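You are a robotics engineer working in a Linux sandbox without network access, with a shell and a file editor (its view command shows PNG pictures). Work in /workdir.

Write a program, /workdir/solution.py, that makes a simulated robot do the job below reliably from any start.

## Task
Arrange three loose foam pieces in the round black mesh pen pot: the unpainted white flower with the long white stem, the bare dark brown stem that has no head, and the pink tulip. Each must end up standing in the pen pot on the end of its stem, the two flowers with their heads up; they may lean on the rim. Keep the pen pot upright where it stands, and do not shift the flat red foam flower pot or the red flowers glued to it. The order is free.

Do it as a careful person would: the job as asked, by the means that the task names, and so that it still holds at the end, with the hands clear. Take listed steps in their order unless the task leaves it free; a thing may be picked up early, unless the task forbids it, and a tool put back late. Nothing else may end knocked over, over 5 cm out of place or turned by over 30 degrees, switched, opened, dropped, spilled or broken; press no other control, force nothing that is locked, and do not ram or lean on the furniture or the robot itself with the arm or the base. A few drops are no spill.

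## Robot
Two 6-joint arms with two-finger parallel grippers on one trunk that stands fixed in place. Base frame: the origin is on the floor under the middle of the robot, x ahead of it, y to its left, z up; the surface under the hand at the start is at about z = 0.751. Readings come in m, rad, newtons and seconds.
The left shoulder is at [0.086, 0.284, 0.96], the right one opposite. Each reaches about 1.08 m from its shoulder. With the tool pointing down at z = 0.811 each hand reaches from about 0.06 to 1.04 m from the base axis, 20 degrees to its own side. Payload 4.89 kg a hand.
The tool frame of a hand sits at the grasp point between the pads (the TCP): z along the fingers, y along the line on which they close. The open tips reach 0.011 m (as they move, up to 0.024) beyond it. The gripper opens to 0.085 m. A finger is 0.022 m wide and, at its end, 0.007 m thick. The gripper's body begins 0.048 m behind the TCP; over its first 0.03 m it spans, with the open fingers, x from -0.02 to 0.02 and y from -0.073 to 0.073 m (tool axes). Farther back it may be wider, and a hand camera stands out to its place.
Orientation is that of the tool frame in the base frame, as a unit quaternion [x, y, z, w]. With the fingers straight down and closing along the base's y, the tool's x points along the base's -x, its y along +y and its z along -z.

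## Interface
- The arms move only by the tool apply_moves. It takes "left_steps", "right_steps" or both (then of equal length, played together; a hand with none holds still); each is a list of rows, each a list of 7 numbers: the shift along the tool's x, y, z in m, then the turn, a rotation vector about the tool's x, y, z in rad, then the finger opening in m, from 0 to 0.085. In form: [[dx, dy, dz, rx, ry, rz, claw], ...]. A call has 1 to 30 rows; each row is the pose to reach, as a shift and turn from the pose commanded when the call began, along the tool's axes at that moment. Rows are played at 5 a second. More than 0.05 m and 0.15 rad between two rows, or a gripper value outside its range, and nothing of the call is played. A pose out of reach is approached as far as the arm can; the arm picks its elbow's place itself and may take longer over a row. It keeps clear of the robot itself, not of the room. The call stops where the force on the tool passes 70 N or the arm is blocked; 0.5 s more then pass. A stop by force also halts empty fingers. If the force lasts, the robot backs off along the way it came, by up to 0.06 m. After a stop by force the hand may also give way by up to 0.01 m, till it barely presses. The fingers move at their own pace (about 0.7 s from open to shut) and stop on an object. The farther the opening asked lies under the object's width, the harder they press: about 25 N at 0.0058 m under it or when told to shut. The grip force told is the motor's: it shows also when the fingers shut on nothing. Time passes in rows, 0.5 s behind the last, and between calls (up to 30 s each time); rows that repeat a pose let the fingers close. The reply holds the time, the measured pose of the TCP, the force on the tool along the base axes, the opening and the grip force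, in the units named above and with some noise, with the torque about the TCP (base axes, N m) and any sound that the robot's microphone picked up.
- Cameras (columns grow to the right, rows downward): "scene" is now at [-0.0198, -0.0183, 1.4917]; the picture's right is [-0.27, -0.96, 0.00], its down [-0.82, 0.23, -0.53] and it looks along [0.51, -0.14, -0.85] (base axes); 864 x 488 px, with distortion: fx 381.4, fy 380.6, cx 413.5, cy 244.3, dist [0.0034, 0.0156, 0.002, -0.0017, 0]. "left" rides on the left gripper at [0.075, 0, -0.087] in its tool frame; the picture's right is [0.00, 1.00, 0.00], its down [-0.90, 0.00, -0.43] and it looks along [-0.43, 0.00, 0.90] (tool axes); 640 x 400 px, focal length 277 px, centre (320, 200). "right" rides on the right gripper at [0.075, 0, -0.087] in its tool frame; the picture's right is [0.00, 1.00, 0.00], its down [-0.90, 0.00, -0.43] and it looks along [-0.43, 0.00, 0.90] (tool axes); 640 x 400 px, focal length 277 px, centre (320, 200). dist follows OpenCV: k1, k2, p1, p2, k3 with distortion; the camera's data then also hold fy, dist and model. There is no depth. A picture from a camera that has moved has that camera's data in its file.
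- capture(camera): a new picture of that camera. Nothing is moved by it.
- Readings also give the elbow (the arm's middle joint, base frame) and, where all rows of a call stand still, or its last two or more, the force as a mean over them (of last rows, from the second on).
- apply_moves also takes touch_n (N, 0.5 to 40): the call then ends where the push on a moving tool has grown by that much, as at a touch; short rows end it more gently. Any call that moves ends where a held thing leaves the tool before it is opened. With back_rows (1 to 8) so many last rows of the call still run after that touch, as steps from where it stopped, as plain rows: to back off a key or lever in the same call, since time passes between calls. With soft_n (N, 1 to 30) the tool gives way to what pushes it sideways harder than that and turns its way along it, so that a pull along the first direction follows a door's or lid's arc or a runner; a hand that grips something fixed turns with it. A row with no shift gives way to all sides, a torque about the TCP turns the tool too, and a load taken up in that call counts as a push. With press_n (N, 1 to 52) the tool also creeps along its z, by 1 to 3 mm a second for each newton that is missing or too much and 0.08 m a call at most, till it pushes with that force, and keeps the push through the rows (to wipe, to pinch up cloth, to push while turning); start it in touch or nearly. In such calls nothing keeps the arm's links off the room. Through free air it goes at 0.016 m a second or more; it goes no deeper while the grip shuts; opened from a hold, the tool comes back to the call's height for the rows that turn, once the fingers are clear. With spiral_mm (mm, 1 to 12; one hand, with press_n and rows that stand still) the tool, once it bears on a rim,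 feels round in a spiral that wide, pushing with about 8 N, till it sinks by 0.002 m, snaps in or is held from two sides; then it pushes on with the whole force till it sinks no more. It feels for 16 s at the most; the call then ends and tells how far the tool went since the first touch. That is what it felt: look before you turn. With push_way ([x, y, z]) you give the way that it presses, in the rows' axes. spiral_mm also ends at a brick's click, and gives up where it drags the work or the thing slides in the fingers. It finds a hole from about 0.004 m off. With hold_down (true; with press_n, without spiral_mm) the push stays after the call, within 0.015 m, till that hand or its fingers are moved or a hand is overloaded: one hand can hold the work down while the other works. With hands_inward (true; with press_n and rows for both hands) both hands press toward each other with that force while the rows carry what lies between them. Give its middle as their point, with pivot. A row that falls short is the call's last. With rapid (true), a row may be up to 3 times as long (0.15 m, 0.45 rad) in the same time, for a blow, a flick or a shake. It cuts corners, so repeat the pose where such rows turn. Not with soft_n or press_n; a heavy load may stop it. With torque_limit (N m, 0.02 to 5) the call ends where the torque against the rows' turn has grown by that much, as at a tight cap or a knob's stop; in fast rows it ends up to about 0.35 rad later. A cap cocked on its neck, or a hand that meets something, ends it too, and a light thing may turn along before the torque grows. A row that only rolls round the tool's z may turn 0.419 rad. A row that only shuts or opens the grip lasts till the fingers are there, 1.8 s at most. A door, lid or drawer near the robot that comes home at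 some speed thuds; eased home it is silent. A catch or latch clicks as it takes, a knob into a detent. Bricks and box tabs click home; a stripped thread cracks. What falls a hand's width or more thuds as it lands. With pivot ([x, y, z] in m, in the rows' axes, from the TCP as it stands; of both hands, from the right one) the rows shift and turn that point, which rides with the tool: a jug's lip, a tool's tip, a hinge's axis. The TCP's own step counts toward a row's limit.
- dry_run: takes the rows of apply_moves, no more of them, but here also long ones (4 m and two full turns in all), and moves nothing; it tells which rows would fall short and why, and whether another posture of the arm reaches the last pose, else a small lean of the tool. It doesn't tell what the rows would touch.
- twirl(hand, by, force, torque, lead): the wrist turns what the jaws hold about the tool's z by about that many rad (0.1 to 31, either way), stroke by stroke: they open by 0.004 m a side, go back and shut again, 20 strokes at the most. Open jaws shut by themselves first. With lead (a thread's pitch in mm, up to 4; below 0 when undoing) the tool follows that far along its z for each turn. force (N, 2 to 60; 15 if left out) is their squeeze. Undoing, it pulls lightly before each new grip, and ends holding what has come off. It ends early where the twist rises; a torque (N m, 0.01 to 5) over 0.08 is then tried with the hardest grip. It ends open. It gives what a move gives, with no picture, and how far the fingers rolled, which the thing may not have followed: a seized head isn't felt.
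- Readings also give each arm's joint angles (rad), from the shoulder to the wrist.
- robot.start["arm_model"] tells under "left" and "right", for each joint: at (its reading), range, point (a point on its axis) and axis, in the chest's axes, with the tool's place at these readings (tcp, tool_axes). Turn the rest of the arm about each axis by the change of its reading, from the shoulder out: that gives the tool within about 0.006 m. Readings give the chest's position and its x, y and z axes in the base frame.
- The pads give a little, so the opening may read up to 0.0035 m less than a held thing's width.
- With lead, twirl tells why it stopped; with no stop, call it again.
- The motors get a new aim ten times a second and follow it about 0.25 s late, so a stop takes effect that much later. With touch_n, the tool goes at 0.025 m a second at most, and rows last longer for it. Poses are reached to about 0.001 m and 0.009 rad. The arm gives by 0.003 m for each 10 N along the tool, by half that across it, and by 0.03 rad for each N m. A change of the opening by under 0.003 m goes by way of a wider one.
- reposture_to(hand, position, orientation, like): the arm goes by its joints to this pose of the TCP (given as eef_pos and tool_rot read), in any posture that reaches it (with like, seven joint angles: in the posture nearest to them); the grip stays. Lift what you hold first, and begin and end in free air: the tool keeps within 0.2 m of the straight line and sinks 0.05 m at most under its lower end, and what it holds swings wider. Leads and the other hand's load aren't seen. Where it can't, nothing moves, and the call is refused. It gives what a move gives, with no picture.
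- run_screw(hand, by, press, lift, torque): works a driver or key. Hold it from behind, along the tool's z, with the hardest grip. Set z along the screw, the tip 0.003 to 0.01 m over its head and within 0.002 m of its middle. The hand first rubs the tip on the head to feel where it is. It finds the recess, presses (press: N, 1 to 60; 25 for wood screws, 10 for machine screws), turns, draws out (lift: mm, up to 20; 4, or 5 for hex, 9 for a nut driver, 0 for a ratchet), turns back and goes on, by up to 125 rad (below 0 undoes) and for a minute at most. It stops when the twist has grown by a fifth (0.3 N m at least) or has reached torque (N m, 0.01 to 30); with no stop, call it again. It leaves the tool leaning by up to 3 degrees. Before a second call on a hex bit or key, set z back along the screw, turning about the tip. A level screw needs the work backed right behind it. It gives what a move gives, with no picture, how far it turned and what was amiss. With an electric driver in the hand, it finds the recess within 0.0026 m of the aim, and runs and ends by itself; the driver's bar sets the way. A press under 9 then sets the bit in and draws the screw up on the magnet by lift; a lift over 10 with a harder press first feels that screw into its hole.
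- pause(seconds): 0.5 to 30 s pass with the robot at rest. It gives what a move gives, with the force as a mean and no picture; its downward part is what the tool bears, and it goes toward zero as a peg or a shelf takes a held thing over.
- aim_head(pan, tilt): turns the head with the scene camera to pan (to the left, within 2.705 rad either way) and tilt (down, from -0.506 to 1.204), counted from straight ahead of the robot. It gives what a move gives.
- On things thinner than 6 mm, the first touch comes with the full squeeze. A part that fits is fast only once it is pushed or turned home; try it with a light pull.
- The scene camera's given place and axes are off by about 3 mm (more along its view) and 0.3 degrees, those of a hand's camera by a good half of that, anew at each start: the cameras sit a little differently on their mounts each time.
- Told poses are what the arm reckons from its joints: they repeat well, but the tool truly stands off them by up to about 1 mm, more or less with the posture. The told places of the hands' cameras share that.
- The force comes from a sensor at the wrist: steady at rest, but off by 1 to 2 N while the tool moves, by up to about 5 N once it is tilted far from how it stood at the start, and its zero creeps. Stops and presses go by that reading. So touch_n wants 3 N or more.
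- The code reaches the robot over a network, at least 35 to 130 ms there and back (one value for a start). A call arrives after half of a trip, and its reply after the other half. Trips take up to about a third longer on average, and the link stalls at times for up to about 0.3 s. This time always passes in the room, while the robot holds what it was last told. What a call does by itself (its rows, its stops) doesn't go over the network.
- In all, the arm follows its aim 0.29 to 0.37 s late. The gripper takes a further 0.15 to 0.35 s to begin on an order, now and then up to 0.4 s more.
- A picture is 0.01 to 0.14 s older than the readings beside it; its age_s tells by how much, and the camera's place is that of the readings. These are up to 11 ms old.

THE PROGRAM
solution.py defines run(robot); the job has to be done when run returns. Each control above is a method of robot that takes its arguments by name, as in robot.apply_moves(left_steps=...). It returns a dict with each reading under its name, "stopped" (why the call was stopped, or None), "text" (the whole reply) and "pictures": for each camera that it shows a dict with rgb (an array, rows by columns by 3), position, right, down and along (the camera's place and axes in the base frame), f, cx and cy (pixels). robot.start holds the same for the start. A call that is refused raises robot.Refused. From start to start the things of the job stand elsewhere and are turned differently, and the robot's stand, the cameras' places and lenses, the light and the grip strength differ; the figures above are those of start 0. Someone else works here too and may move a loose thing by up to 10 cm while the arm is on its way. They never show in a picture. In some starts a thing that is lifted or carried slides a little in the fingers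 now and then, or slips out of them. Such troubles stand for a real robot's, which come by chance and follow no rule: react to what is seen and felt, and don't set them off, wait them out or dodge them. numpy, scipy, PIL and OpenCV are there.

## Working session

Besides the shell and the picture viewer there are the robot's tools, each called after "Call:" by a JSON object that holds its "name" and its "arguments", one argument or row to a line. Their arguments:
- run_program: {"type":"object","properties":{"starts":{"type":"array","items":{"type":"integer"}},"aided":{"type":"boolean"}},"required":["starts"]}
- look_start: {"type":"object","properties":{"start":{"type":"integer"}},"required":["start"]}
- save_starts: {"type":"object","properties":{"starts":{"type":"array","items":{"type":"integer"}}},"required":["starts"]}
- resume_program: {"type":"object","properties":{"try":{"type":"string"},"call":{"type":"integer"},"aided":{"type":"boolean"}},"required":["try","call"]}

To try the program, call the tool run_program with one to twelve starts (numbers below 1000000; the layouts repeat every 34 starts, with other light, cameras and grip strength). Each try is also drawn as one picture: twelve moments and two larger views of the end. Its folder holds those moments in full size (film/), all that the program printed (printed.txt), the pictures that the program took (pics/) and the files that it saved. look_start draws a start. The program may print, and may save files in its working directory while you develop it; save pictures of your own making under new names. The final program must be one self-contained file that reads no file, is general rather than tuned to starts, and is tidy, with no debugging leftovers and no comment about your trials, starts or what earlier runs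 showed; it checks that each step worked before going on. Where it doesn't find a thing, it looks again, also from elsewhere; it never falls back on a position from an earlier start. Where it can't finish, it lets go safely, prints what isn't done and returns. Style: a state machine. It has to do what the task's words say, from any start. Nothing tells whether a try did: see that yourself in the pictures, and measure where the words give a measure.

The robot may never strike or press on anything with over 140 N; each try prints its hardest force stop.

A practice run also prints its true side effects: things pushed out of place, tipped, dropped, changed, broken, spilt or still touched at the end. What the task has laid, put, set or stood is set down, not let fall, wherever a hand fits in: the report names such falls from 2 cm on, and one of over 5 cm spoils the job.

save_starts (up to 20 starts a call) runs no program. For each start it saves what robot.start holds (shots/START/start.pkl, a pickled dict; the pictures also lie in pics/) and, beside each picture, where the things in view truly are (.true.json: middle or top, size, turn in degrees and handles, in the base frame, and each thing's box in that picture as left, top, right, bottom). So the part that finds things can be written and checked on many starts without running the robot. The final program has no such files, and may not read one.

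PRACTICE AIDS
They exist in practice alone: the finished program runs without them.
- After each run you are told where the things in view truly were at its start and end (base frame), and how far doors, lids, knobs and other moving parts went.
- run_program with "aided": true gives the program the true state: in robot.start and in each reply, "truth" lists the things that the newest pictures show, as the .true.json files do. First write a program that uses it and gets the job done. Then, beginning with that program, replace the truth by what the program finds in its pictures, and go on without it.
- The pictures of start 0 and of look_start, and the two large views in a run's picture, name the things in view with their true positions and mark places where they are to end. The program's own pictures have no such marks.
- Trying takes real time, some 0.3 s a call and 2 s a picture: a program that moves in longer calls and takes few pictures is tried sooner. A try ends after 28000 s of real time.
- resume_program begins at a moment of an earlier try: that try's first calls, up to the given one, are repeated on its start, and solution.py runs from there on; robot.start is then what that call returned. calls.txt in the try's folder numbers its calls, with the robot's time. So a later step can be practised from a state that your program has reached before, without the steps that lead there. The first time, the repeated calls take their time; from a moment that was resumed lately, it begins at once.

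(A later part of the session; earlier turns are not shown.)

```bash
cd /workdir; cat dev/p1_base*; cat dev/p2_vision*
```

```text
"""Stand a pink tulip, a white flower and a bare brown stem in a mesh pen pot.

Each piece is found by fitting its outline to the pictures and is gripped gently by
its stem. Over the pot the free hand's camera measures how it sits in the fingers.
It is then lowered beside the pieces already there, leant on the rim and let go.
The state machine is the class Job at the end of the file.

Lengths are in m, angles in rad, and a pose is a 4 x 4 matrix (or a stack of them).
"""
from collections import namedtuple
from contextlib import contextmanager
from dataclasses import dataclass, field
from enum import Enum, auto
from itertools import product

import cv2
import numpy as np
from numpy.linalg import inv, norm
from scipy.spatial.transform import Rotation

X, Y, Z = np.eye(3)

TABLE = 0.750
CLUTTER_TOP = TABLE + 0.105
POT_FLOOR = TABLE + 0.004
POT_RIM = TABLE + 0.098
POT_INSIDE = 0.037
POT_OUTSIDE = 0.040

WIDE_OPEN = 0.085
FINGER_HALF_WIDTH = 0.011

RANDOM = np.random.default_rng(0)


# ---------------------------------------------------------------------- geometry

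def unit(v):
    return v / np.maximum(norm(v, axis=-1, keepdims=True), 1e-12)


def dot(a, b):
    return np.sum(a * b, axis=-1)


def heading(angle):
    """Level unit vector at this angle from the x axis."""
    return np.stack([np.cos(angle), np.sin(angle), np.zeros_like(angle)], -1)


def rotation(vector):
    vector = np.asarray(vector, float)
    return Rotation.from_rotvec(vector.reshape(-1, 3)).as_matrix().reshape(*vector.shape, 3)


def turn_of(poses):
    """Rotation vector of each pose."""
    turns = Rotation.from_matrix(poses[..., :3, :3].reshape(-1, 3, 3)).as_rotvec()
    return turns.reshape(*poses.shape[:-2], 3)


def pose_of(axes, place=(0, 0, 0)):
    place = np.asarray(place, float)
    poses = np.zeros(np.broadcast_shapes(axes.shape[:-2], place.shape[:-1]) + (4, 4))
    poses[..., :3, :3], poses[..., :3, 3], poses[..., 3, 3] = axes, place, 1
    return poses


def shift(by):
    return pose_of(np.eye(3), by)


def carry(poses, points):
    """Points (n, 3) given in the frame of each pose, as (..., n, 3) in the outer frame."""
    return points @ np.swapaxes(poses[..., :3, :3], -1, -2) + poses[..., None, :3, 3]


def between(start, end, step=0.04, turn=0.11):
    """Evenly spaced poses from just after start up to end."""
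    change = inv(start) @ end
    slide, twist = change[:3, 3], turn_of(change)
    count = int(max(norm(slide) / step, norm(twist) / turn)) + 1
    share = np.arange(1, count + 1)[:, None] / count
    return start @ pose_of(rotation(share * twist), share * slide)


def through(poses, step=0.04, turn=0.11):
    """A finely spaced path that starts after the first pose and visits the others."""
    return np.concatenate([between(a, b, step, turn) for a, b in zip(poses, poses[1:])])


class Balls(namedtuple("Balls", "centres radii")):
    """A solid as a union of balls: centres (..., n, 3) and radii (n)."""

    def part(self, which):
        return Balls(self.centres[..., which, :], self.radii[which])

    def at(self, poses):
        return Balls(carry(poses, self.centres), self.radii)

    def grown(self, by):
        return Balls(self.centres, self.radii + by)

    @staticmethod
    def union(solids):
        return Balls(np.concatenate([s.centres for s in solids], -2),
                     np.concatenate([s.radii for s in solids]))

    def lowest(self):
        return np.min(self.centres[..., 2] - self.radii, -1)

    def gap(self, other):
        a, b = self.centres.astype(np.float32), other.centres.astype(np.float32)
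        squares = a @ np.swapaxes(-2 * b, -1, -2)
        squares += dot(a, a)[..., :, None]
        squares += dot(b, b)[..., None, :]
        apart = np.sqrt(np.abs(squares)) - other.radii.astype(np.float32)
        return np.min(apart.min(-1) - self.radii, -1)

    def gap_to_pot(self, pot):
        beside = norm(self.centres[..., :2] - pot[:2], axis=-1) - POT_OUTSIDE
        above = self.centres[..., 2] - POT_RIM
        outside = np.hypot(np.maximum(beside, 0), np.maximum(above, 0))
        return np.min(outside + np.minimum(np.maximum(beside, above), 0) - self.radii, -1)


def climb(score, spread, rounds=14, crowd=160):
    """Maximise score(steps) near the zero step by the cross-entropy method."""
    spread = np.asarray(spread, float)
    middle, scatter = np.zeros(len(spread)), np.eye(len(spread))
    for number in range(rounds):
        tried = RANDOM.multivariate_normal(middle, scatter, crowd * (3 if number < 2 else 1))
        best = tried[np.argsort(-score(tried * spread))[:crowd // 8]]
        scatter = 0.25 * scatter + 0.75 * (best - middle).T @ (best - middle) / len(best)
        middle = best.mean(0)
    return middle * spread


# ------------------------------------------------------------------------ shapes

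PALE, PAINT, PINK, ROSY, MESH, WOOD = range(6)    # the colour cues of a View
FOOT, TOP, STALK, WEAKEST = range(4)              # the parts of an outline; see match_piece
FLIPS = pose_of(rotation(np.pi * np.array([0 * Z, Z, X, Y])))    # the last two: face down
ON_EDGE = pose_of(rotation(np.pi / 2 * np.array([X, -X])))


class Shape:
    """A flat foam cut-out: x runs from foot to top, z out of the front face.

    It is given in mm: the stem as rows of (x, y, width), the head as a polygon, and the
    places for a grip as values of x.
    """

    def __init__(self, name, stem, thickness, front, grips, head=(), head_cue=PALE):
        self.name, self.front, self.head_cue = name, front, head_cue
        self.stem = np.array(stem) / 1000
        self.head = np.array([(x, y, 0) for x, y in head]).reshape(-1, 3) / 1000
        self.thickness = thickness / 1000
        self.grips = np.array(grips) / 1000
        first, last = self.stem[[0, -1], 0]
        self.stations = np.linspace(first, last, round((last - first) / 0.01) + 1)
        self.spine = self.middle(self.stations)
        self.symmetries = FLIPS[:1] if len(head) else FLIPS[[0, 3]]
        self.ends = [(first, -self.tangent(first), FOOT)]
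        if not len(head):
            self.ends.append((last, self.tangent(last), TOP))
        self.balls = self._fill()
        self.outline = self._trace()

    def middle(self, x):
        return np.stack([x, np.interp(x, *self.stem[:, :2].T), np.zeros_like(x)], -1)

    def width(self, x):
        return np.interp(x, *self.stem[:, ::2].T)

    def tangent(self, x):
        ends = np.clip([x - 0.012, x + 0.012], *self.stem[[0, -1], 0])
        return unit(self.middle(ends[1]) - self.middle(ends[0]))

    def stance(self):
        """The pose with the foot at the origin, the lower stem upright and its bend toward x."""
        up = unit(self.spine[11] - self.spine[0])
        across = unit(np.cross(up, self.spine[-1] - self.spine[0]))
        return inv(pose_of(np.c_[np.cross(across, up), across, up], self.spine[0]))

    def _fill(self):
        stalk = Balls(self.spine, self.width(self.stations) / 2)
        if not len(self.head):
            return stalk
        centre = (self.head.min(0) + self.head.max(0)) / 2
        ring = np.vstack([centre + 0.7 * (self.head[::2] - centre), centre])
        return Balls.union([stalk, Balls(ring, np.full(len(ring), 0.013))])

    def _trace(self):
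        """Outline samples: points, outward normals, room behind the edge, weights, parts.

        Each side of the stalk is four stretches, which are numbered from STALK on.
        """
        samples, stations = [], self.stations[1:-1]
        for (index, x), side in product(enumerate(stations), (0, 1)):
            out = (-1) ** side * np.cross(Z, self.tangent(x))
            stretch = STALK + 4 * side + 4 * index // len(stations)
            samples.append((self.middle(x) + out * self.width(x) / 2, out, self.width(x), 1, stretch))
        for a, b in zip(self.head, self.head[1:]):
            count = int(norm(b - a) / 0.014) + 1
            for share in (np.arange(count) + 0.5) / count:
                samples.append((a + share * (b - a), np.cross(Z, unit(b - a)), 0.012, 0.7, TOP))
        return [np.array(column) for column in zip(*samples)]

    def probes(self, eye, focal):
        """Point pairs that straddle the edges which show from this eye (shape's frame).

        Returns inner points, outer points, the cue that should be stronger at the inner
        one, weights and parts. A face that is only a pixel or two wide counts less.
        """
        face_cue = self.front if eye[2] > 0 else PALE
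        eye = np.r_[eye[:2], np.copysign(max(abs(eye[2]), 0.6 * self.thickness), eye[2])]
        groups = [*self._side_probes(eye, focal, face_cue), *self._end_probes(eye, focal, face_cue)]
        edges, reaches, cues, bands, weights, parts = map(np.concatenate, zip(*groups))
        weights = weights * np.clip(bands * focal / norm(eye - edges, axis=1) / 3 - 0.4, 0, 1)
        columns = edges - reaches, edges + reaches, cues, weights, parts
        return [column[weights > 0] for column in columns]

    def _side_probes(self, eye, focal, face_cue):
        points, normals, room, weights, parts = self.outline
        face_cues, flank_cues = (np.where(parts == TOP, self.head_cue, cue) for cue in (face_cue, PALE))
        plain = face_cues == flank_cues
        points = points + np.copysign(self.thickness / 2, eye[2]) * Z
        rays = eye - points
        across = unit(np.cross(np.cross(Z, normals), rays))
        across *= np.where(dot(across, normals) < 0, -1, 1)[:, None]
        face = room * dot(across, normals)
        depth = self.thickness * np.abs(across[:, 2])
        flank = depth * (dot(rays, normals) > 0)
        edges = [(plain * flank, 1, face + plain * depth, face_cues),
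                 (flank, 1, ~plain * flank, flank_cues),
                 (0 * flank, -1, ~plain * flank, flank_cues)]
        for (offset, way, band, cues), share in product(edges, (0, 0.2, 0.42)):
            reach = way * np.maximum(share * band, 0.9 * norm(rays, axis=1) / focal)
            yield points + offset[:, None] * across, reach[:, None] * across, cues, band, weights, parts

    def _end_probes(self, eye, focal, face_cue):
        for x, way, part in self.ends:
            ray, width = eye - self.middle(x), self.width(x)
            aside = unit(ray - dot(ray, way) * way)
            faces = [(Z * self.thickness / 2, width, face_cue),
                     (np.cross(Z, way) * width / 2, self.thickness, PALE)]
            for (out, breadth, cue), reach in product(faces, (1.2 * norm(ray) / focal, 0.004, 0.01)):
                facing = dot(aside, unit(out))
                far_edge = cue == PALE and dot(ray, way) > 0
                edge = self.middle(x) + np.sign(-facing if far_edge else facing) * out
                yield [edge], [reach * way], [cue], [breadth * abs(facing)], [4], [part]


TULIP = Shape(
    "pink tulip", thickness=12, front=PAINT, head_cue=PINK, grips=(-18, 10),
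    stem=[(-174, 27.8, 14.5), (-130, 28.7, 15), (-85, 29, 15.5), (-55, 26.9, 16),
          (-25, 22.4, 16.5), (5, 17, 17), (35, 11, 17), (65, 5.6, 17), (83, 2.9, 17)],
    head=[(86, 12.5), (93.5, 20.6), (107, 25.1), (122, 26.3), (140, 24.5), (155, 21.5),
          (172.4, 19.1), (164.3, 10.1), (172.4, -0.4), (162, -9.4), (168, -19.6),
          (157, -28.3), (160.4, -38.8), (140, -37), (122, -34), (104, -28.6), (92, -20.5),
          (84.5, -10)])
WHITE_FLOWER = Shape(
    "white flower", thickness=10, front=PALE, grips=(30, 55, -5),
    stem=[(-166, -9.1, 13.5), (-130, -13.6, 13.5), (-100, -16, 13.5), (-70, -17.5, 13.5),
          (-40, -18.1, 13.5), (-10, -17.2, 13.5), (20, -14.8, 13.5), (50, -11.5, 13.5),
          (92, -6.4, 13.5)],
    head=[(92, 0.5), (96.5, 12.5), (104, 20), (119, 27), (134, 31.4), (148, 37), (125, 17),
          (163, 16.7), (132, 3.8), (149, 3), (168, -1.3), (131, -9.4), (146, -12),
          (165.5, -19.6), (131.6, -23), (153, -37.3), (135.5, -33), (119, -32.8),
          (104, -27.4), (93.5, -14.5)])
BROWN_STEM = Shape(
    "brown stem", thickness=10, front=PAINT, grips=(60, 80),
    stem=[(x, 14 * (1 - (x / 110) ** 2), 14.5) for x in np.linspace(-110, 110, 13)])


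# ------------------------------------------------------------------------ vision

Sighting = namedtuple("Sighting", "rating pose")
UNSEEN = Sighting(0.0, None)
GLIMPSED, RECOGNISED, CONFIRMED = 0.33, 0.42, 0.52    # ratings of a sighting
STALK_SEEN, HEAD_SEEN, HELD_SEEN, POT_SEEN = 0.29, 0.18, 0.52, 0.12    # least contrasts


def blocked(sights, body):
    """Which lines from the origin meet the body on their way; balls round the origin do not count."""
    grazing = dot(body.centres, body.centres) - body.radii ** 2
    grazing = np.sqrt(np.where(grazing > 0, grazing, np.inf))
    along = unit(sights) @ np.swapaxes(body.centres, -1, -2)
    in_front = along < norm(sights, axis=-1, keepdims=True) - 0.03
    return (in_front & (along > grazing[..., None, :])).any(-1)


class View:
    """A picture as maps of colour cues, with the robot's own body blanked out.

    The cues are made of logarithms and are only compared between neighbouring points,
    so exposure, shade and colour cast cancel.
    """

    def __init__(self, picture, mount_error=(0, 0, 0), body=None):
        self.axes = np.array([picture["right"], picture["down"], picture["along"]], float)
        self.eye = np.array(picture["position"], float) + np.asarray(mount_error) @ self.axes
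        self.focal = np.array([picture["f"], picture.get("fy", picture["f"])])
        self.centre = np.array([picture["cx"], picture["cy"]]) - 0.5
        self.lens = np.array(picture.get("dist", np.zeros(5)), float)
        smooth = cv2.GaussianBlur(np.asarray(picture["rgb"], np.float32), (0, 0), 0.6)
        self.colours = np.log(smooth + 6)
        red, green, blue = cv2.split(self.colours)
        light, warm, cool = (red + green + blue) / 3, red - green, blue - green
        yellow = warm / 2 - cool
        rosy = np.clip(5 * warm - 1.7, 0, 1) * np.clip((light - 3.5) / 0.6, 0, 1)
        self.cues = np.stack([
            (0.3 * green + 0.7 * blue) / 0.55,
            (np.minimum(warm + cool, 0.12) - 0.12 * light - 0.15 * np.maximum(warm, 0.45)) / 0.2,
            rosy * np.clip(cool - 0.2 * warm + 0.14, 0, 0.35) / 0.09,
            rosy * np.clip(warm + cool, 0, 0.6) / 0.25,
            (-yellow - 0.25 * light) / 0.35,
            np.clip((yellow - 0.15) / 0.2, 0, 1) * (warm < 0.55)])
        self.cues[:, [0, -1]] = np.nan
        if body is not None:
            self._blank(body)

    def _blank(self, body, cell=4):
        rows, columns = self.cues.shape[1:]
        pixels = np.mgrid[cell / 2:columns:cell, cell / 2:rows:cell].T
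        ideal = cv2.undistortPoints(((pixels - self.centre) / self.focal).reshape(-1, 1, 2),
                                    np.eye(3), self.lens)[:, 0]
        sights = np.c_[ideal, np.ones(len(ideal))] @ self.axes
        hidden = blocked(sights, body.at(shift(-self.eye))).reshape(pixels.shape[:2]).astype(np.uint8)
        self.cues[:, cv2.resize(hidden, (columns, rows)) > 0] = np.nan
< truncated lines 332-390 >
...rors):
        found = view.contrast(shift(-errors @ view.axes) @ tool, points - reach, points + reach, PALE)
        return np.abs(np.nan_to_num(found)).mean(1)

    errors = np.array([climb(score, (0.0015, 0.0015, 0.0025)) for _ in range(3)])
    return errors[np.argmax(score(errors))]


def sight_piece(view, shape, centre, radius, flip):
    """Likely level poses of a shape within radius of centre and at its height, best first."""
    cell, half = 0.004, np.array([52, 14])
    ticks = np.arange(-radius - 0.2, radius + 0.2, cell)
    within = np.hypot(*np.meshgrid(ticks, ticks)) < radius

    def stencil(draw, points, *style):
        cells = np.round(carry(flip, points)[:, :2] / cell).astype(np.int32) + half
        return draw(np.zeros(2 * half[::-1] + 1, np.float32), [cells], *style)

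    line = stencil(cv2.polylines, shape.spine, False, 1)
    beyond = sum(stencil(cv2.polylines, shape.middle(x) + np.outer((0.008, 0.03), way), False, 1)
                 for x, way, _ in shape.ends)
    stalk = (line - 2 * beyond) / line.sum()
    if len(shape.head):
        head = stencil(cv2.fillPoly, shape.head, 1)
        ring = cv2.dilate(head, np.ones((5, 5))) - head
        blob = head / head.sum() - ring / ring.sum()

    found = []
    for yaw in np.radians(np.arange(0, 180, 2.5)):
        axes = rotation(yaw * Z)
        grid = centre + ticks[None, :, None] * axes[:, 0] + ticks[:, None, None] * axes[:, 1]
        strip, wood, bloom = (view.cue_at(grid, cue) for cue in
                              (shape.front if flip[2, 2] > 0.5 else PALE, WOOD, shape.head_cue))
        ridge = np.tanh(strip - np.maximum(np.roll(strip, 4, 0), np.roll(strip, -4, 0)))
        ridge *= 0.4 + 0.6 * np.minimum(np.roll(wood, 6, 0), np.roll(wood, -6, 0))
        ridge = np.maximum(np.nan_to_num(ridge), 0)
        bloom[np.isnan(bloom)] = np.nansum(bloom) / max(np.isfinite(bloom).sum(), 1)
        for way, turned in ((1, FLIPS[0]), (-1, FLIPS[1])):
            response = cv2.filter2D(ridge, -1, stalk[::way, ::way])
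            if len(shape.head):
                headed = np.tanh(0.5 * cv2.filter2D(bloom, -1, blob[::way, ::way]))
                response = (response + 0.3) * np.maximum(headed, 0) ** 2
            _, peak, _, (column, row) = cv2.minMaxLoc(response * within)
            found.append((peak, pose_of(axes, grid[row, column]) @ turned @ flip))

    found.sort(key=lambda entry: -entry[0])
    best = []
    for peak, pose in found:
        if peak > max(0.03, 0.6 * found[0][0]) and all(parted(shape, pose, b) > 0.03 for b in best):
            best.append(pose)
    return best[:5]


def parted(shape, pose, other):
    """The farthest that any point of the shape lies apart in two poses."""
    return norm(carry(pose, shape.balls.centres) - carry(other, shape.balls.centres), axis=-1).max(-1)


def upright(pose):
    return abs(pose[2, 0]) > 0.6


def on_edge(pose):
    return abs(pose[2, 1]) > 0.85


def probes_in(view, shape, pose):
    """The shape's probes for this view.

    Once it is upright, pink need not be told from red, and what is down in the pot shows badly.
    """
    eye = carry(inv(pose), view.eye[None])[0]
    inner, outer, cues, weights, parts = shape.probes(eye, view.focal[0])
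    if upright(pose):
        cues = np.where(cues == PINK, ROSY, cues)
        weights = weights * np.where(carry(pose, inner)[:, 2] < POT_RIM, 0.3 * (parts >= STALK), 1)
    return inner, outer, cues, weights, parts


def match_piece(view, shape, pose, any_edge=False):
    """The mean contrast at the foot, the top, the stalk and its weakest half; NaN out of sight."""
    inner, outer, cues, weights, parts = probes_in(view, shape, pose)
    found = view.contrast(pose[None], inner, outer, cues, any_edge)[0]
    foot, top, *stretches = (mean_shown(found, weights * (parts == n)) for n in range(STALK + 8))
    stretches = sorted(value for value in stretches if not np.isnan(value))
    weakest = np.mean(stretches[:len(stretches) // 2]) if len(stretches) > 2 else np.nan
    return np.maximum([foot, top, mean_shown(found, weights * (parts >= STALK)), weakest], 0)


def on_wood(view, shape, pose):
    beside = carry(pose, shape.spine) + np.outer((-0.025, 0.025), np.cross(Z, pose[:3, 0]))[:, None]
    return (view.cue_at(beside, WOOD) > 0.5).mean() > 0.3


def seems_glued(view, shape, pose):
    """Whether a stem lies off the bare table and runs up to something red, as the bouquet's do."""
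    beyond = carry(pose, np.array([shape.middle(x) + np.outer(np.linspace(-0.02, 0.1, 13), way)
                                   for x, way, _ in shape.ends]))
    return not on_wood(view, shape, pose) and (view.cue_at(beyond, ROSY) > 1).sum() > 2


def rate_lying(views, shape, pose):
    """From 0 to 1, how surely all views show the whole stalk, and one the head or both ends."""
    by_colour, by_edge = (np.array([match_piece(view, shape, pose, any_edge) for view in views])
                          for any_edge in (False, True))
    found = (by_colour + by_edge) / 2
    stalk = np.nan_to_num(found[:, WEAKEST], nan=0.1).prod() ** (1 / len(views))
    if shape.front == PALE or pose[2, 2] < 0.5:
        stalk **= 2    # bare foam stands out far more than paint
    if len(shape.head):
        return np.sqrt(stalk * np.fmax.reduce(by_colour[:, TOP], initial=0))
    if any(seems_glued(view, shape, pose) for view in views):
        return 0.0
    return np.sqrt(stalk * np.fmax.reduce(found[:, [FOOT, TOP]], initial=0).min())


def rate_upright(views, shape, pose, end, any_edge):
    """From 0 to 1, how well the views show the stalk on average, and the best of them this end."""
    found = np.array([match_piece(view, shape, pose, any_edge) for view in views])
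    stalk = np.nan_to_num(mean_shown(found[:, STALK], np.ones(len(views))))
    return np.sqrt(stalk * np.fmax.reduce(found[:, end], initial=0))


def rate_edges(views, shape, pose):
    """How well an upright shape's outline follows edges in the views, whatever their colours."""
    found = np.array([match_piece(view, shape, pose, True) for view in views])
    return np.nan_to_num(mean_shown(found, np.broadcast_to((1, 1, 4, 0), found.shape)))


def agreement(view, shape, near):
    """A function that gives the summed contrast for poses, over the probes that show at this one."""
    inner, outer, cues, weights, _ = probes_in(view, shape, near)
    shown = np.isfinite(view.contrast(near[None], inner, outer, cues)[0])
    pairs, shares = (inner[shown], outer[shown], cues[shown]), weights[shown] / weights.sum()

    def judge(poses):
        found = view.contrast(poses, *pairs, any_edge=upright(near))
        return np.maximum(np.nan_to_num(found, nan=0.3), -0.2) @ shares
    return judge


def fit_piece(views, shape, guess, slide, turn, pivot=(0, 0, 0), tries=2, penalty=lambda poses: 0):
    """The pose near guess whose edges suit the views best, less a penalty for unlikely poses.

    slide and turn are the expected errors along and about the shape's own axes.
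    """
    spread = np.r_[np.broadcast_to(slide, 3), np.broadcast_to(turn, 3)] + 1e-6
    pivot = shift(pivot)

    def moved(pose, steps):
        return pose @ pivot @ pose_of(rotation(steps[..., 3:]), steps[..., :3]) @ inv(pivot)

    def scorer(around):
        judges = [agreement(view, shape, moved(guess, around)) for view in views]

        def score(steps):
            steps = around + steps
            poses = moved(guess, steps)
            strain = 0.004 * dot(steps / spread, steps / spread)
            return sum(judge(poses) for judge in judges) - strain - penalty(poses)
        return score

    results = []
    for _ in range(tries):
        rough = climb(scorer(np.zeros(6)), spread, rounds=9)
        score = scorer(rough)
        fine = climb(score, np.minimum(spread / 2, (0.003, 0.002, 0.002, 0.08, 0.015, 0.015)),
                     rounds=9, crowd=96)
        results.append((score(fine[None])[0], rough + fine))
    return moved(guess, max(results, key=lambda entry: entry[0])[1])


def ways_to_lie(shape, any_face, close):
    """How a shape may rest: its turn, its height, their play, and whether that is on other things."""
    for flip in FLIPS[[0, 2] if any_face else [0]]:
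        yield flip, TABLE + shape.thickness / 2, ((0.005, 0.004, 0), (0, 0, 0.03)), False
        yield flip, TABLE + 0.05, ((0.006, 0.006, 0.012), (0.3, 0.09, 0.04)), True
        if any_face or close:
            yield flip, TABLE + 0.025, ((0.008, 0.008, 0.012), (0.3, 0.15, 0.05)), True
    if any_face and not len(shape.head):
        for flip in ON_EDGE:
            height = TABLE - shape.balls.at(flip).lowest()
            yield flip, height, ((0.005, 0, 0.004), (0, 0.03, 0.02)), False


def find_lying(views, shape, centre, radius, any_face, rivals, doubted=()):
    """Search round centre for a shape that lies on the table or askew on other things.

    Rivals are solids that it must not be mistaken for; doubted poses have misled before.
    """
    best, eye = UNSEEN, views[-1].eye
    rivals = [rival.at(shift(-eye)).grown(0.005) for rival in rivals]
    for flip, height, play, propped in ways_to_lie(shape, any_face, close=len(views) > 1):
        for guess in sight_piece(views[-1], shape, np.r_[centre[:2], height], radius, flip):
            pose = fit_piece(views, shape, guess, *play, tries=len(views))
            spine = carry(pose, shape.spine)
            if any(blocked(2 * (spine - eye), rival).mean() > 0.6 for rival in rivals):
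                continue
            if propped:
                likelihood = 0.92 if spine[:, 2].max() > TABLE + 0.015 and not on_edge(pose) else 0.7
            else:
                likelihood = 1 if len(views) > 1 or on_wood(views[0], shape, pose) else 0.8
            doubts = sum(norm((pose - other)[:2, 3]) < 0.05 for other in doubted)
            rating = likelihood * 0.85 ** doubts * rate_lying(views, shape, pose)
            if rating > best.rating:
                best = Sighting(rating, pose)
    return best


def fit_held(views, shape, guess, station):
    """The pose of a gripped shape, which can slide and swivel between the pads."""
    pivot, axis, best = shape.middle(station), np.cross(Z, shape.tangent(station)), UNSEEN
    for swivel, slack in [(0, 1), (0, 2)] + [(angle, 2) for angle in np.linspace(-1.35, 1.35, 10)]:
        pose = guess @ pose_of(rotation(swivel * axis), pivot) @ shift(-pivot)
        slide = 0.005 * slack, 0.0008, 0.002 * slack
        turn = 0.05, 0.06 * slack, 0.015 + 0.05 * abs(swivel)
        pose = fit_piece(views, shape, pose, slide, turn, pivot, tries=1 if swivel else 3)
        rating = rate_edges(views, shape, pose) * (1 - 0.02 * slack - 0.1 * abs(swivel))
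        if rating >= best.rating:
            best = Sighting(rating, pose)
    return best.pose


def lower_end(shape, pose):
    """The end that the shape would stand on: its middle and which part it is."""
    foot, top = carry(pose, shape.spine[[0, -1]])
    return (top, TOP) if top[2] < foot[2] and not len(shape.head) else (foot, FOOT)


def find_standing(views, shape, guess, pot):
    """Search for a shape that has settled in the pot, ever farther from where it was left."""
    foot, lower = lower_end(shape, guess)
    upper, pivot = (TOP, shape.spine[8]) if lower == FOOT else (FOOT, shape.spine[-9])
    tip = carry(inv(guess), foot[None])

    def penalty(poses):
        feet = carry(poses, tip)[:, 0] - pot
        outside = np.maximum(norm(feet[:, :2], axis=1) - POT_INSIDE + 0.005, 0)
        return 0.12 * np.tanh(np.hypot(outside, feet[:, 2] - 0.009) / 0.02)

    best, closest = UNSEEN, -1
    for attempt in range(30):
        wild = min(attempt / 12, 1)
        swing = shift(pot) @ pose_of(rotation(RANDOM.normal(0, 0.05 * attempt) * Z)) @ shift(-pot)
        along = unit(guess[:3, 3] - foot)
        slump = wild * RANDOM.uniform() * (0.65 - np.arccos(along[2]))
        sink = rotation(slump * unit(np.cross(Z, along)))
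        twist = rotation(RANDOM.normal(0, 0.7 * wild) * along)
        pose = swing @ shift(foot) @ pose_of(sink @ twist) @ shift(-foot) @ guess
        for slide, turn in (((0.005, 0.006, 0.006), 0.08), ((0.008, 0.002, 0.002), 0.02)):
            pose = fit_piece(views, shape, pose, slide, (0.3, turn, turn), pivot, 1, penalty)
        rating = rate_upright(views, shape, pose, upper, any_edge=False)
        closeness = rating + 2 * rate_edges(views, shape, pose) - penalty(pose[None])[0]
        if closeness > closest:
            best, closest = Sighting(rating, pose), closeness
        if attempt >= 5 and best.rating > max(0.7 - 0.015 * attempt, 0.5):
            break
    return best


def pot_contrast(view, places):
    """Contrast at the edge of the pot's dark floor and on both sides of its rim."""
    ring = heading(np.linspace(0, 2 * np.pi, 28, endpoint=False))
    rim = (POT_OUTSIDE - 0.0012, POT_RIM - TABLE - 0.002)
    pairs = [((POT_OUTSIDE - reach, 0.003), (POT_OUTSIDE + 0.001 + reach, 0.003))
             for reach in (0.001, 0.004, 0.009)]
    pairs += [(rim, (rim[0] + reach, rim[1])) for reach in (-0.005, 0.003, 0.007)]
    inner, outer = (np.concatenate([radius * ring + height * Z for radius, height in side])
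                    for side in zip(*pairs))
    return view.contrast(shift(places), inner, outer, MESH)


def match_pot(view, place):
    """The mean contrast of the pot's edges; a place that is much hidden counts less."""
    found = pot_contrast(view, place[None])[0]
    return np.nansum(found) / max(np.isfinite(found).sum(), 0.7 * len(found))


def fit_pot(views, guess, slide):
    def score(steps):
        places = guess + steps @ [X, Y]
        return sum(np.nan_to_num(pot_contrast(view, places)).mean(1) for view in views)
    return guess + climb(score, (slide, slide), rounds=8, crowd=64) @ [X, Y]


def sight_pot(view, centre, radius):
    """Likely places of the pot within radius of centre, best first."""
    ticks = np.arange(-radius, radius, 0.006)
    grid = np.stack(np.meshgrid(centre[0] + ticks, centre[1] + ticks, TABLE), -1)[:, :, 0]
    scores = np.concatenate([np.nan_to_num(pot_contrast(view, row)).mean(1) for row in grid])
    places, best = grid.reshape(-1, 3), []
    while len(best) < 3 and scores.max() > POT_SEEN:
        best.append(fit_pot([view], places[np.argmax(scores)], 0.004))
        scores[norm(places - best[-1], axis=1) < 0.06] = 0
    return sorted(best, key=lambda place: -match_pot(view, place))


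def find_pot_near(views, guess):
    """The pot's place at or near the guess, or None unless all the views show it."""
    places = [fit_pot(views, place, 0.004) for place in [guess, *sight_pot(views[-1], guess, 0.13)]]
    scores = np.array([min(match_pot(view, place) for view in views) for place in places])
    scores[0] *= 1.3
    return places[scores.argmax()] if scores.max() > POT_SEEN else None


def pot_points(place):
    ring = place + POT_OUTSIDE * heading(np.arange(4) * np.pi / 2)
    return np.r_[ring, ring + (POT_RIM - TABLE) * Z]
```

```bash
cd /workdir; sed -n 50,118p dev/p2_vision.py; cat dev/p3_arms.py
```

```text
        pixels = np.mgrid[cell / 2:columns:cell, cell / 2:rows:cell].T
        ideal = cv2.undistortPoints(((pixels - self.centre) / self.focal).reshape(-1, 1, 2),
                                    np.eye(3), self.lens)[:, 0]
        sights = np.c_[ideal, np.ones(len(ideal))] @ self.axes
        hidden = blocked(sights, body.at(shift(-self.eye))).reshape(pixels.shape[:2]).astype(np.uint8)
        self.cues[:, cv2.resize(hidden, (columns, rows)) > 0] = np.nan

    def pixels(self, points):
        local = ((points - self.eye) @ self.axes.T).astype(np.float32)
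        depth = np.maximum(local[..., 2], 1e-4)
        x, y = np.clip(local[..., 0] / depth, -2, 2), np.clip(local[..., 1] / depth, -2, 2)
        if self.lens.any():
            k1, k2, p1, p2, k3 = self.lens.tolist()
            r2 = np.minimum(x * x + y * y, 3)
            radial = 1 + r2 * (k1 + r2 * (k2 + r2 * k3))
            x, y = (x * radial + 2 * p1 * x * y + p2 * (r2 + 2 * x * x),
                    y * radial + p1 * (r2 + 2 * y * y) + 2 * p2 * x * y)
        (fx, fy), (cx, cy) = self.focal.tolist(), self.centre.tolist()
        return fx * x + cx, fy * y + cy

    def cue_at(self, points, cue):
        """The cue (one, or one a column) where points (a, b, 3) show; NaN out of sight."""
        rows, columns = self.cues.shape[1:]
        u, v = self.pixels(points)
        v = np.clip(v, 0, rows - 1) + np.asarray(cue, np.float32) * np.float32(rows)
        return cv2.remap(self.cues.reshape(-1, columns), u, v, cv2.INTER_LINEAR, borderValue=np.nan)

    def contrast(self, poses, inner, outer, cues, any_edge=False):
        """For each pose and pair, from -1 to 1: is the cue stronger at the inner point?

        With any_edge, a step from an even colour to any other colour counts nearly as much.
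        """
        if not len(inner):
            return np.zeros((len(poses), 0))
        found = np.tanh(self.cue_at(carry(poses, inner), cues) - self.cue_at(carry(poses, outer), cues))
        if not any_edge:
            return found
        deeper = inner + 0.002 * unit(inner - outer)
        pixels = [self.pixels(carry(poses, points)) for points in (inner, outer, deeper)]
        here, there, within = (cv2.remap(self.colours, u, v, cv2.INTER_LINEAR) for u, v in pixels)
        step = norm(here - there, axis=-1) - 1.5 * norm(here - within, axis=-1)
        return np.maximum(found, 0.9 * np.tanh(step / 0.25))


def mean_shown(values, weights):
    """Weighted mean of the values that are not NaN, or NaN if too few are left."""
    shown = ~np.isnan(values)
    if weights[shown].sum() <= 0.2 * weights.sum():
        return np.nan
    return np.average(values[shown], weights=weights[shown])


def find_mount_error(picture, tool):
    """How far a hand camera sits from its told place, from the edges of the open pads."""
    (near, far), (back, tip) = (0.0443, 0.0494), (-0.0265, 0.0078)
    edges = [(y, z, way, 0) for y, way in ((near, -1), (far, 1))
             for z in np.linspace(back + 0.002, tip - 0.002, 6)]
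    edges += [(y, z, 0, way) for z, way in ((back, -1.5), (tip, 2))
              for y in np.linspace(near + 0.001, far - 0.001, 4)]
    points, reach = np.array([[(FINGER_HALF_WIDTH, side * y, z), (0, side * size * dy, size * dz)]
                              for (y, z, dy, dz), side, size
                              in product(edges, (1, -1), (0.0003, 0.001))]).swapaxes(0, 1)
    view = View(picture)

    def score(errors):
        found = view.contrast(shift(-errors @ view.axes) @ tool, points - reach, points + reach, PALE)
        return np.abs(np.nan_to_num(found)).mean(1)

    errors = np.array([climb(score, (0.0015, 0.0015, 0.0025)) for _ in range(3)])
# -------------------------------------------------------------------------- arms

HAND_CAMERA = pose_of(rotation(-0.444 * Y) @ rotation(np.pi / 2 * Z), (0.075, 0, -0.087))
JOINT_LIMITS = np.array([(-1.9, 1.7), (-0.75, 1.5), (0.35, 2.72), (-1.0, 4.6), (0.35, 2.79),
                         (-2.96, 2.96)])
REST = np.array([-0.12, -0.4, 1.65, 1.25, np.pi / 2, 0])    # raised, so that the head sees the table
SQUEEZE = 17             # N; foam does not bear the gripper's full force
GRIP_STIFFNESS = 5500    # N for each m that the opening asked lies under the width, at most
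MOST_UNDER = 0.0048      # a little farther under the width, the full force sets in
MAST = Balls(np.linspace((-0.08, 0, 0.8), (-0.06, 0, 1.5), 8), np.full(8, 0.1))


class Setback(Exception):
    """A step did not work; the message says how."""


class NoRoom(Setback):
    """No motion was found that keeps clear of everything."""


def fingertip(opening):
    """How far the fingers reach beyond the TCP."""
    return np.sqrt(0.057 ** 2 - (opening / 2 - 0.005) ** 2) - 0.033


def hand_balls(opening):
    """The gripper and its camera in the tool frame."""
    half, tip = opening / 2, fingertip(opening)
    finger = [(x, half + 0.0035, tip - back, 0.006)
              for x, back in product((-0.006, 0.006), (0.005, 0.017, 0.029))]
    finger += [(0, half + 0.013, tip - 0.045, 0.015), (0, half / 2 + 0.03, -0.042, 0.02),
               (0, 0.047, -0.07, 0.023)]
    balls = np.array([(x, side * y, z, radius) for x, y, z, radius in finger for side in (1, -1)]
                     + [(0, 0, -0.09, 0.04), (0, 0, -0.13, 0.045), (0, 0, -0.175, 0.045),
                        (0.08, 0, -0.098, 0.032), (0.055, 0, -0.13, 0.025)])
    return Balls(balls[:, :3], balls[:, 3])


class Arm:
    """One arm: its kinematics, its latest readings and its motions."""

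    SHOULDER, FOREARM, WRIST = slice(0, 10), slice(10, 18), slice(18, 21)
    RADII = np.array([0.08] * 3 + [0.088] + [0.062] * 5 + [0.088]
                     + [0.07] + [0.05] * 6 + [0.056] + [0.05, 0.064, 0.064])

    def __init__(self, robot, side):
        self.robot, self.side = robot, side
        self.mirror = np.array([1, 1 if side == "right" else -1, 1])
        model = robot.start["arm_model"][side]
        points, hinge = np.array(model["point"]), np.array(model["axis"][1])
        in_plane = points - np.outer(points @ hinge, hinge)
        self.base = (points[0] + robot.start["chest position"]) * self.mirror
        self.upper, self.fore = norm(in_plane[3] - in_plane[0]), norm(in_plane[4] - in_plane[3])
        self.offset = abs((points[5] - points[0]) @ hinge)
        self.knuckle, self.hand = np.abs(model["axis"][5:] @ (model["tcp"] - points[5]))
        self.rest = self.chain(REST)[0]
        self.claw = WIDE_OPEN
        self.load = self.partner = None
        self.note(robot.start)

    def note(self, reply):
        self.tool = pose_of(Rotation.from_quat(reply[f"{self.side}_tool_rot"]).as_matrix(),
                            reply[f"{self.side}_eef_pos"])
        self.opening = reply[f"{self.side}_opening"]
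        self.squeeze = reply[f"{self.side}_finger_force"]

    def joints(self, tools):
        """Joint angles, elbow up, for each tool pose; a pose out of reach breaks a limit."""
        x, z, place = (tools[..., :3, column] * self.mirror for column in (0, 2, 3))
        wrist = place - self.hand * z - self.base
        swing = np.arctan2(wrist[..., 1], wrist[..., 0]) - np.arcsin(
            np.minimum(self.offset / norm(wrist[..., :2], axis=-1), 1))
        ahead, inward = heading(swing), heading(swing + np.pi / 2)
        link = unit(np.cross(z, inward))
        end = wrist - self.knuckle * link
        out, up = dot(end, ahead), end[..., 2]
        elbow = np.arccos(np.clip((out ** 2 + up ** 2 - self.upper ** 2 - self.fore ** 2)
                                  / (2 * self.upper * self.fore), -1, 1))
        lift = np.arctan2(out, up) - np.arctan2(self.fore * np.sin(elbow),
                                                self.upper + self.fore * np.cos(elbow))
        pitch = (lift + elbow + np.arctan2(link[..., 2], dot(link, ahead)) + 1.3) % (2 * np.pi) - 1.3
        yaw = np.arccos(np.clip(dot(z, inward), -1, 1))
        roll = np.arctan2(-dot(x, np.cross(z, link)), -dot(x, link))
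        return np.stack([swing, lift, elbow, pitch, yaw, roll], -1)

    def chain(self, joints):
        """The tool pose and the arm's links for each set of joint angles."""
        swing, lift, elbow, pitch, yaw, roll = np.moveaxis(joints[..., None], -2, 0)
        ahead, inward = heading(swing[..., 0]), heading(swing[..., 0] + np.pi / 2)
        upper, fore, link = (ahead * np.sin(angle) + Z * np.cos(angle)
                             for angle in (lift, lift + elbow, lift + elbow - pitch + np.pi / 2))
        z = np.cross(inward, link) * np.sin(yaw) + inward * np.cos(yaw)
        x = -link * np.cos(roll) - np.cross(z, link) * np.sin(roll)
        base, aside = self.base + 0 * ahead, self.offset * inward
        bend = base + self.upper * upper
        end = bend + self.fore * fore
        wrist = end + aside + self.knuckle * link
        centres = np.stack([*np.linspace(base - 0.12 * Z, base, 3),
                            *np.linspace(base + aside, bend + aside, 7), *np.linspace(bend, end, 8),
                            end + aside / 2, end + aside, wrist], -2)
        x, z, place = (v * self.mirror for v in (x, z, wrist + self.hand * z))
        return (pose_of(np.stack([x, np.cross(z, x), z], -1), place),
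                Balls(centres * self.mirror, self.RADII))

    def body(self, tool=None):
        tool = self.tool if tool is None else tool
        return Balls.union([self.chain(self.joints(tool))[1], hand_balls(self.opening).at(tool)])

    def reach_of_load(self):
        """The load, and the half disc before the fingers through which it could swivel unnoticed."""
        grid = np.array(list(product(np.arange(-0.2, 0.21, 0.04), [0], np.arange(0, 0.21, 0.04))))
        grid = grid[norm(grid, axis=1) < norm(self.load.centres, axis=1).max()]
        return Balls.union([self.load, Balls(grid, np.full(len(grid), 0.02))]).at(self.tool)

    def _play(self, rows, **guard):
        reply = self.robot.apply_moves(**{f"{self.side}_steps": np.asarray(rows).tolist()}, **guard)
        self.note(reply)
        self.partner.note(reply)
        return reply["stopped"]

    def follow(self, path, tolerance=0.008, **guard):
        """Move through a finely spaced path, and check that its end was reached."""
        while len(path):
            steps = inv(self.tool) @ path[:29]
            turns = turn_of(steps)
            count = max(np.cumprod(norm(turns, axis=1) < 2.3).sum(), 1)
            rows = np.c_[steps[:, :3, 3], turns, [self.claw] * len(steps)][:count]
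            stopped = self._play([*rows, rows[-1]], **guard)
            if self.lost_load() or self.partner.lost_load():
                raise Setback("it slipped out of the fingers")
            miss = inv(self.tool) @ path[count - 1]
            if norm(miss[:3, 3]) > tolerance or norm(turn_of(miss)) > 0.06:
                raise Setback(f"the {self.side} arm stopped short ({stopped or 'held up'})")
            path = path[count:]

    def set_fingers(self, opening):
        self.claw = float(opening)
        self._play([[0, 0, 0, 0, 0, 0, self.claw]] * 3)

    def pinch(self, width):
        """Close lightly on something of about this width, then bring the squeeze up."""
        self.set_fingers(width - 0.002)
        for _ in range(3):
            claw = max(self.claw - (SQUEEZE - self.squeeze) / GRIP_STIFFNESS, self.opening - MOST_UNDER)
            if abs(claw - self.claw) > 0.0005 and abs(self.opening - width) < 0.004:
                self.set_fingers(claw)
        if not self.holds() or abs(self.opening - width) > 0.004:
            raise Setback("the fingers did not close on its stem")

    def open_toward(self, goal, opening):
        """Open the fingers little by little on the short way to the goal."""
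        step, self.claw, self.load = inv(self.tool) @ goal, float(opening), None
        rows = np.linspace([0] * 6 + [self.opening], [*step[:3, 3], *turn_of(step), opening], 7)
        self._play([rows[1], rows[1], *rows[1:], rows[-1]])

    def holds(self):
        return self.squeeze > 2 and self.opening > 0.006

    def lost_load(self):
        return self.load is not None and not self.holds()
```

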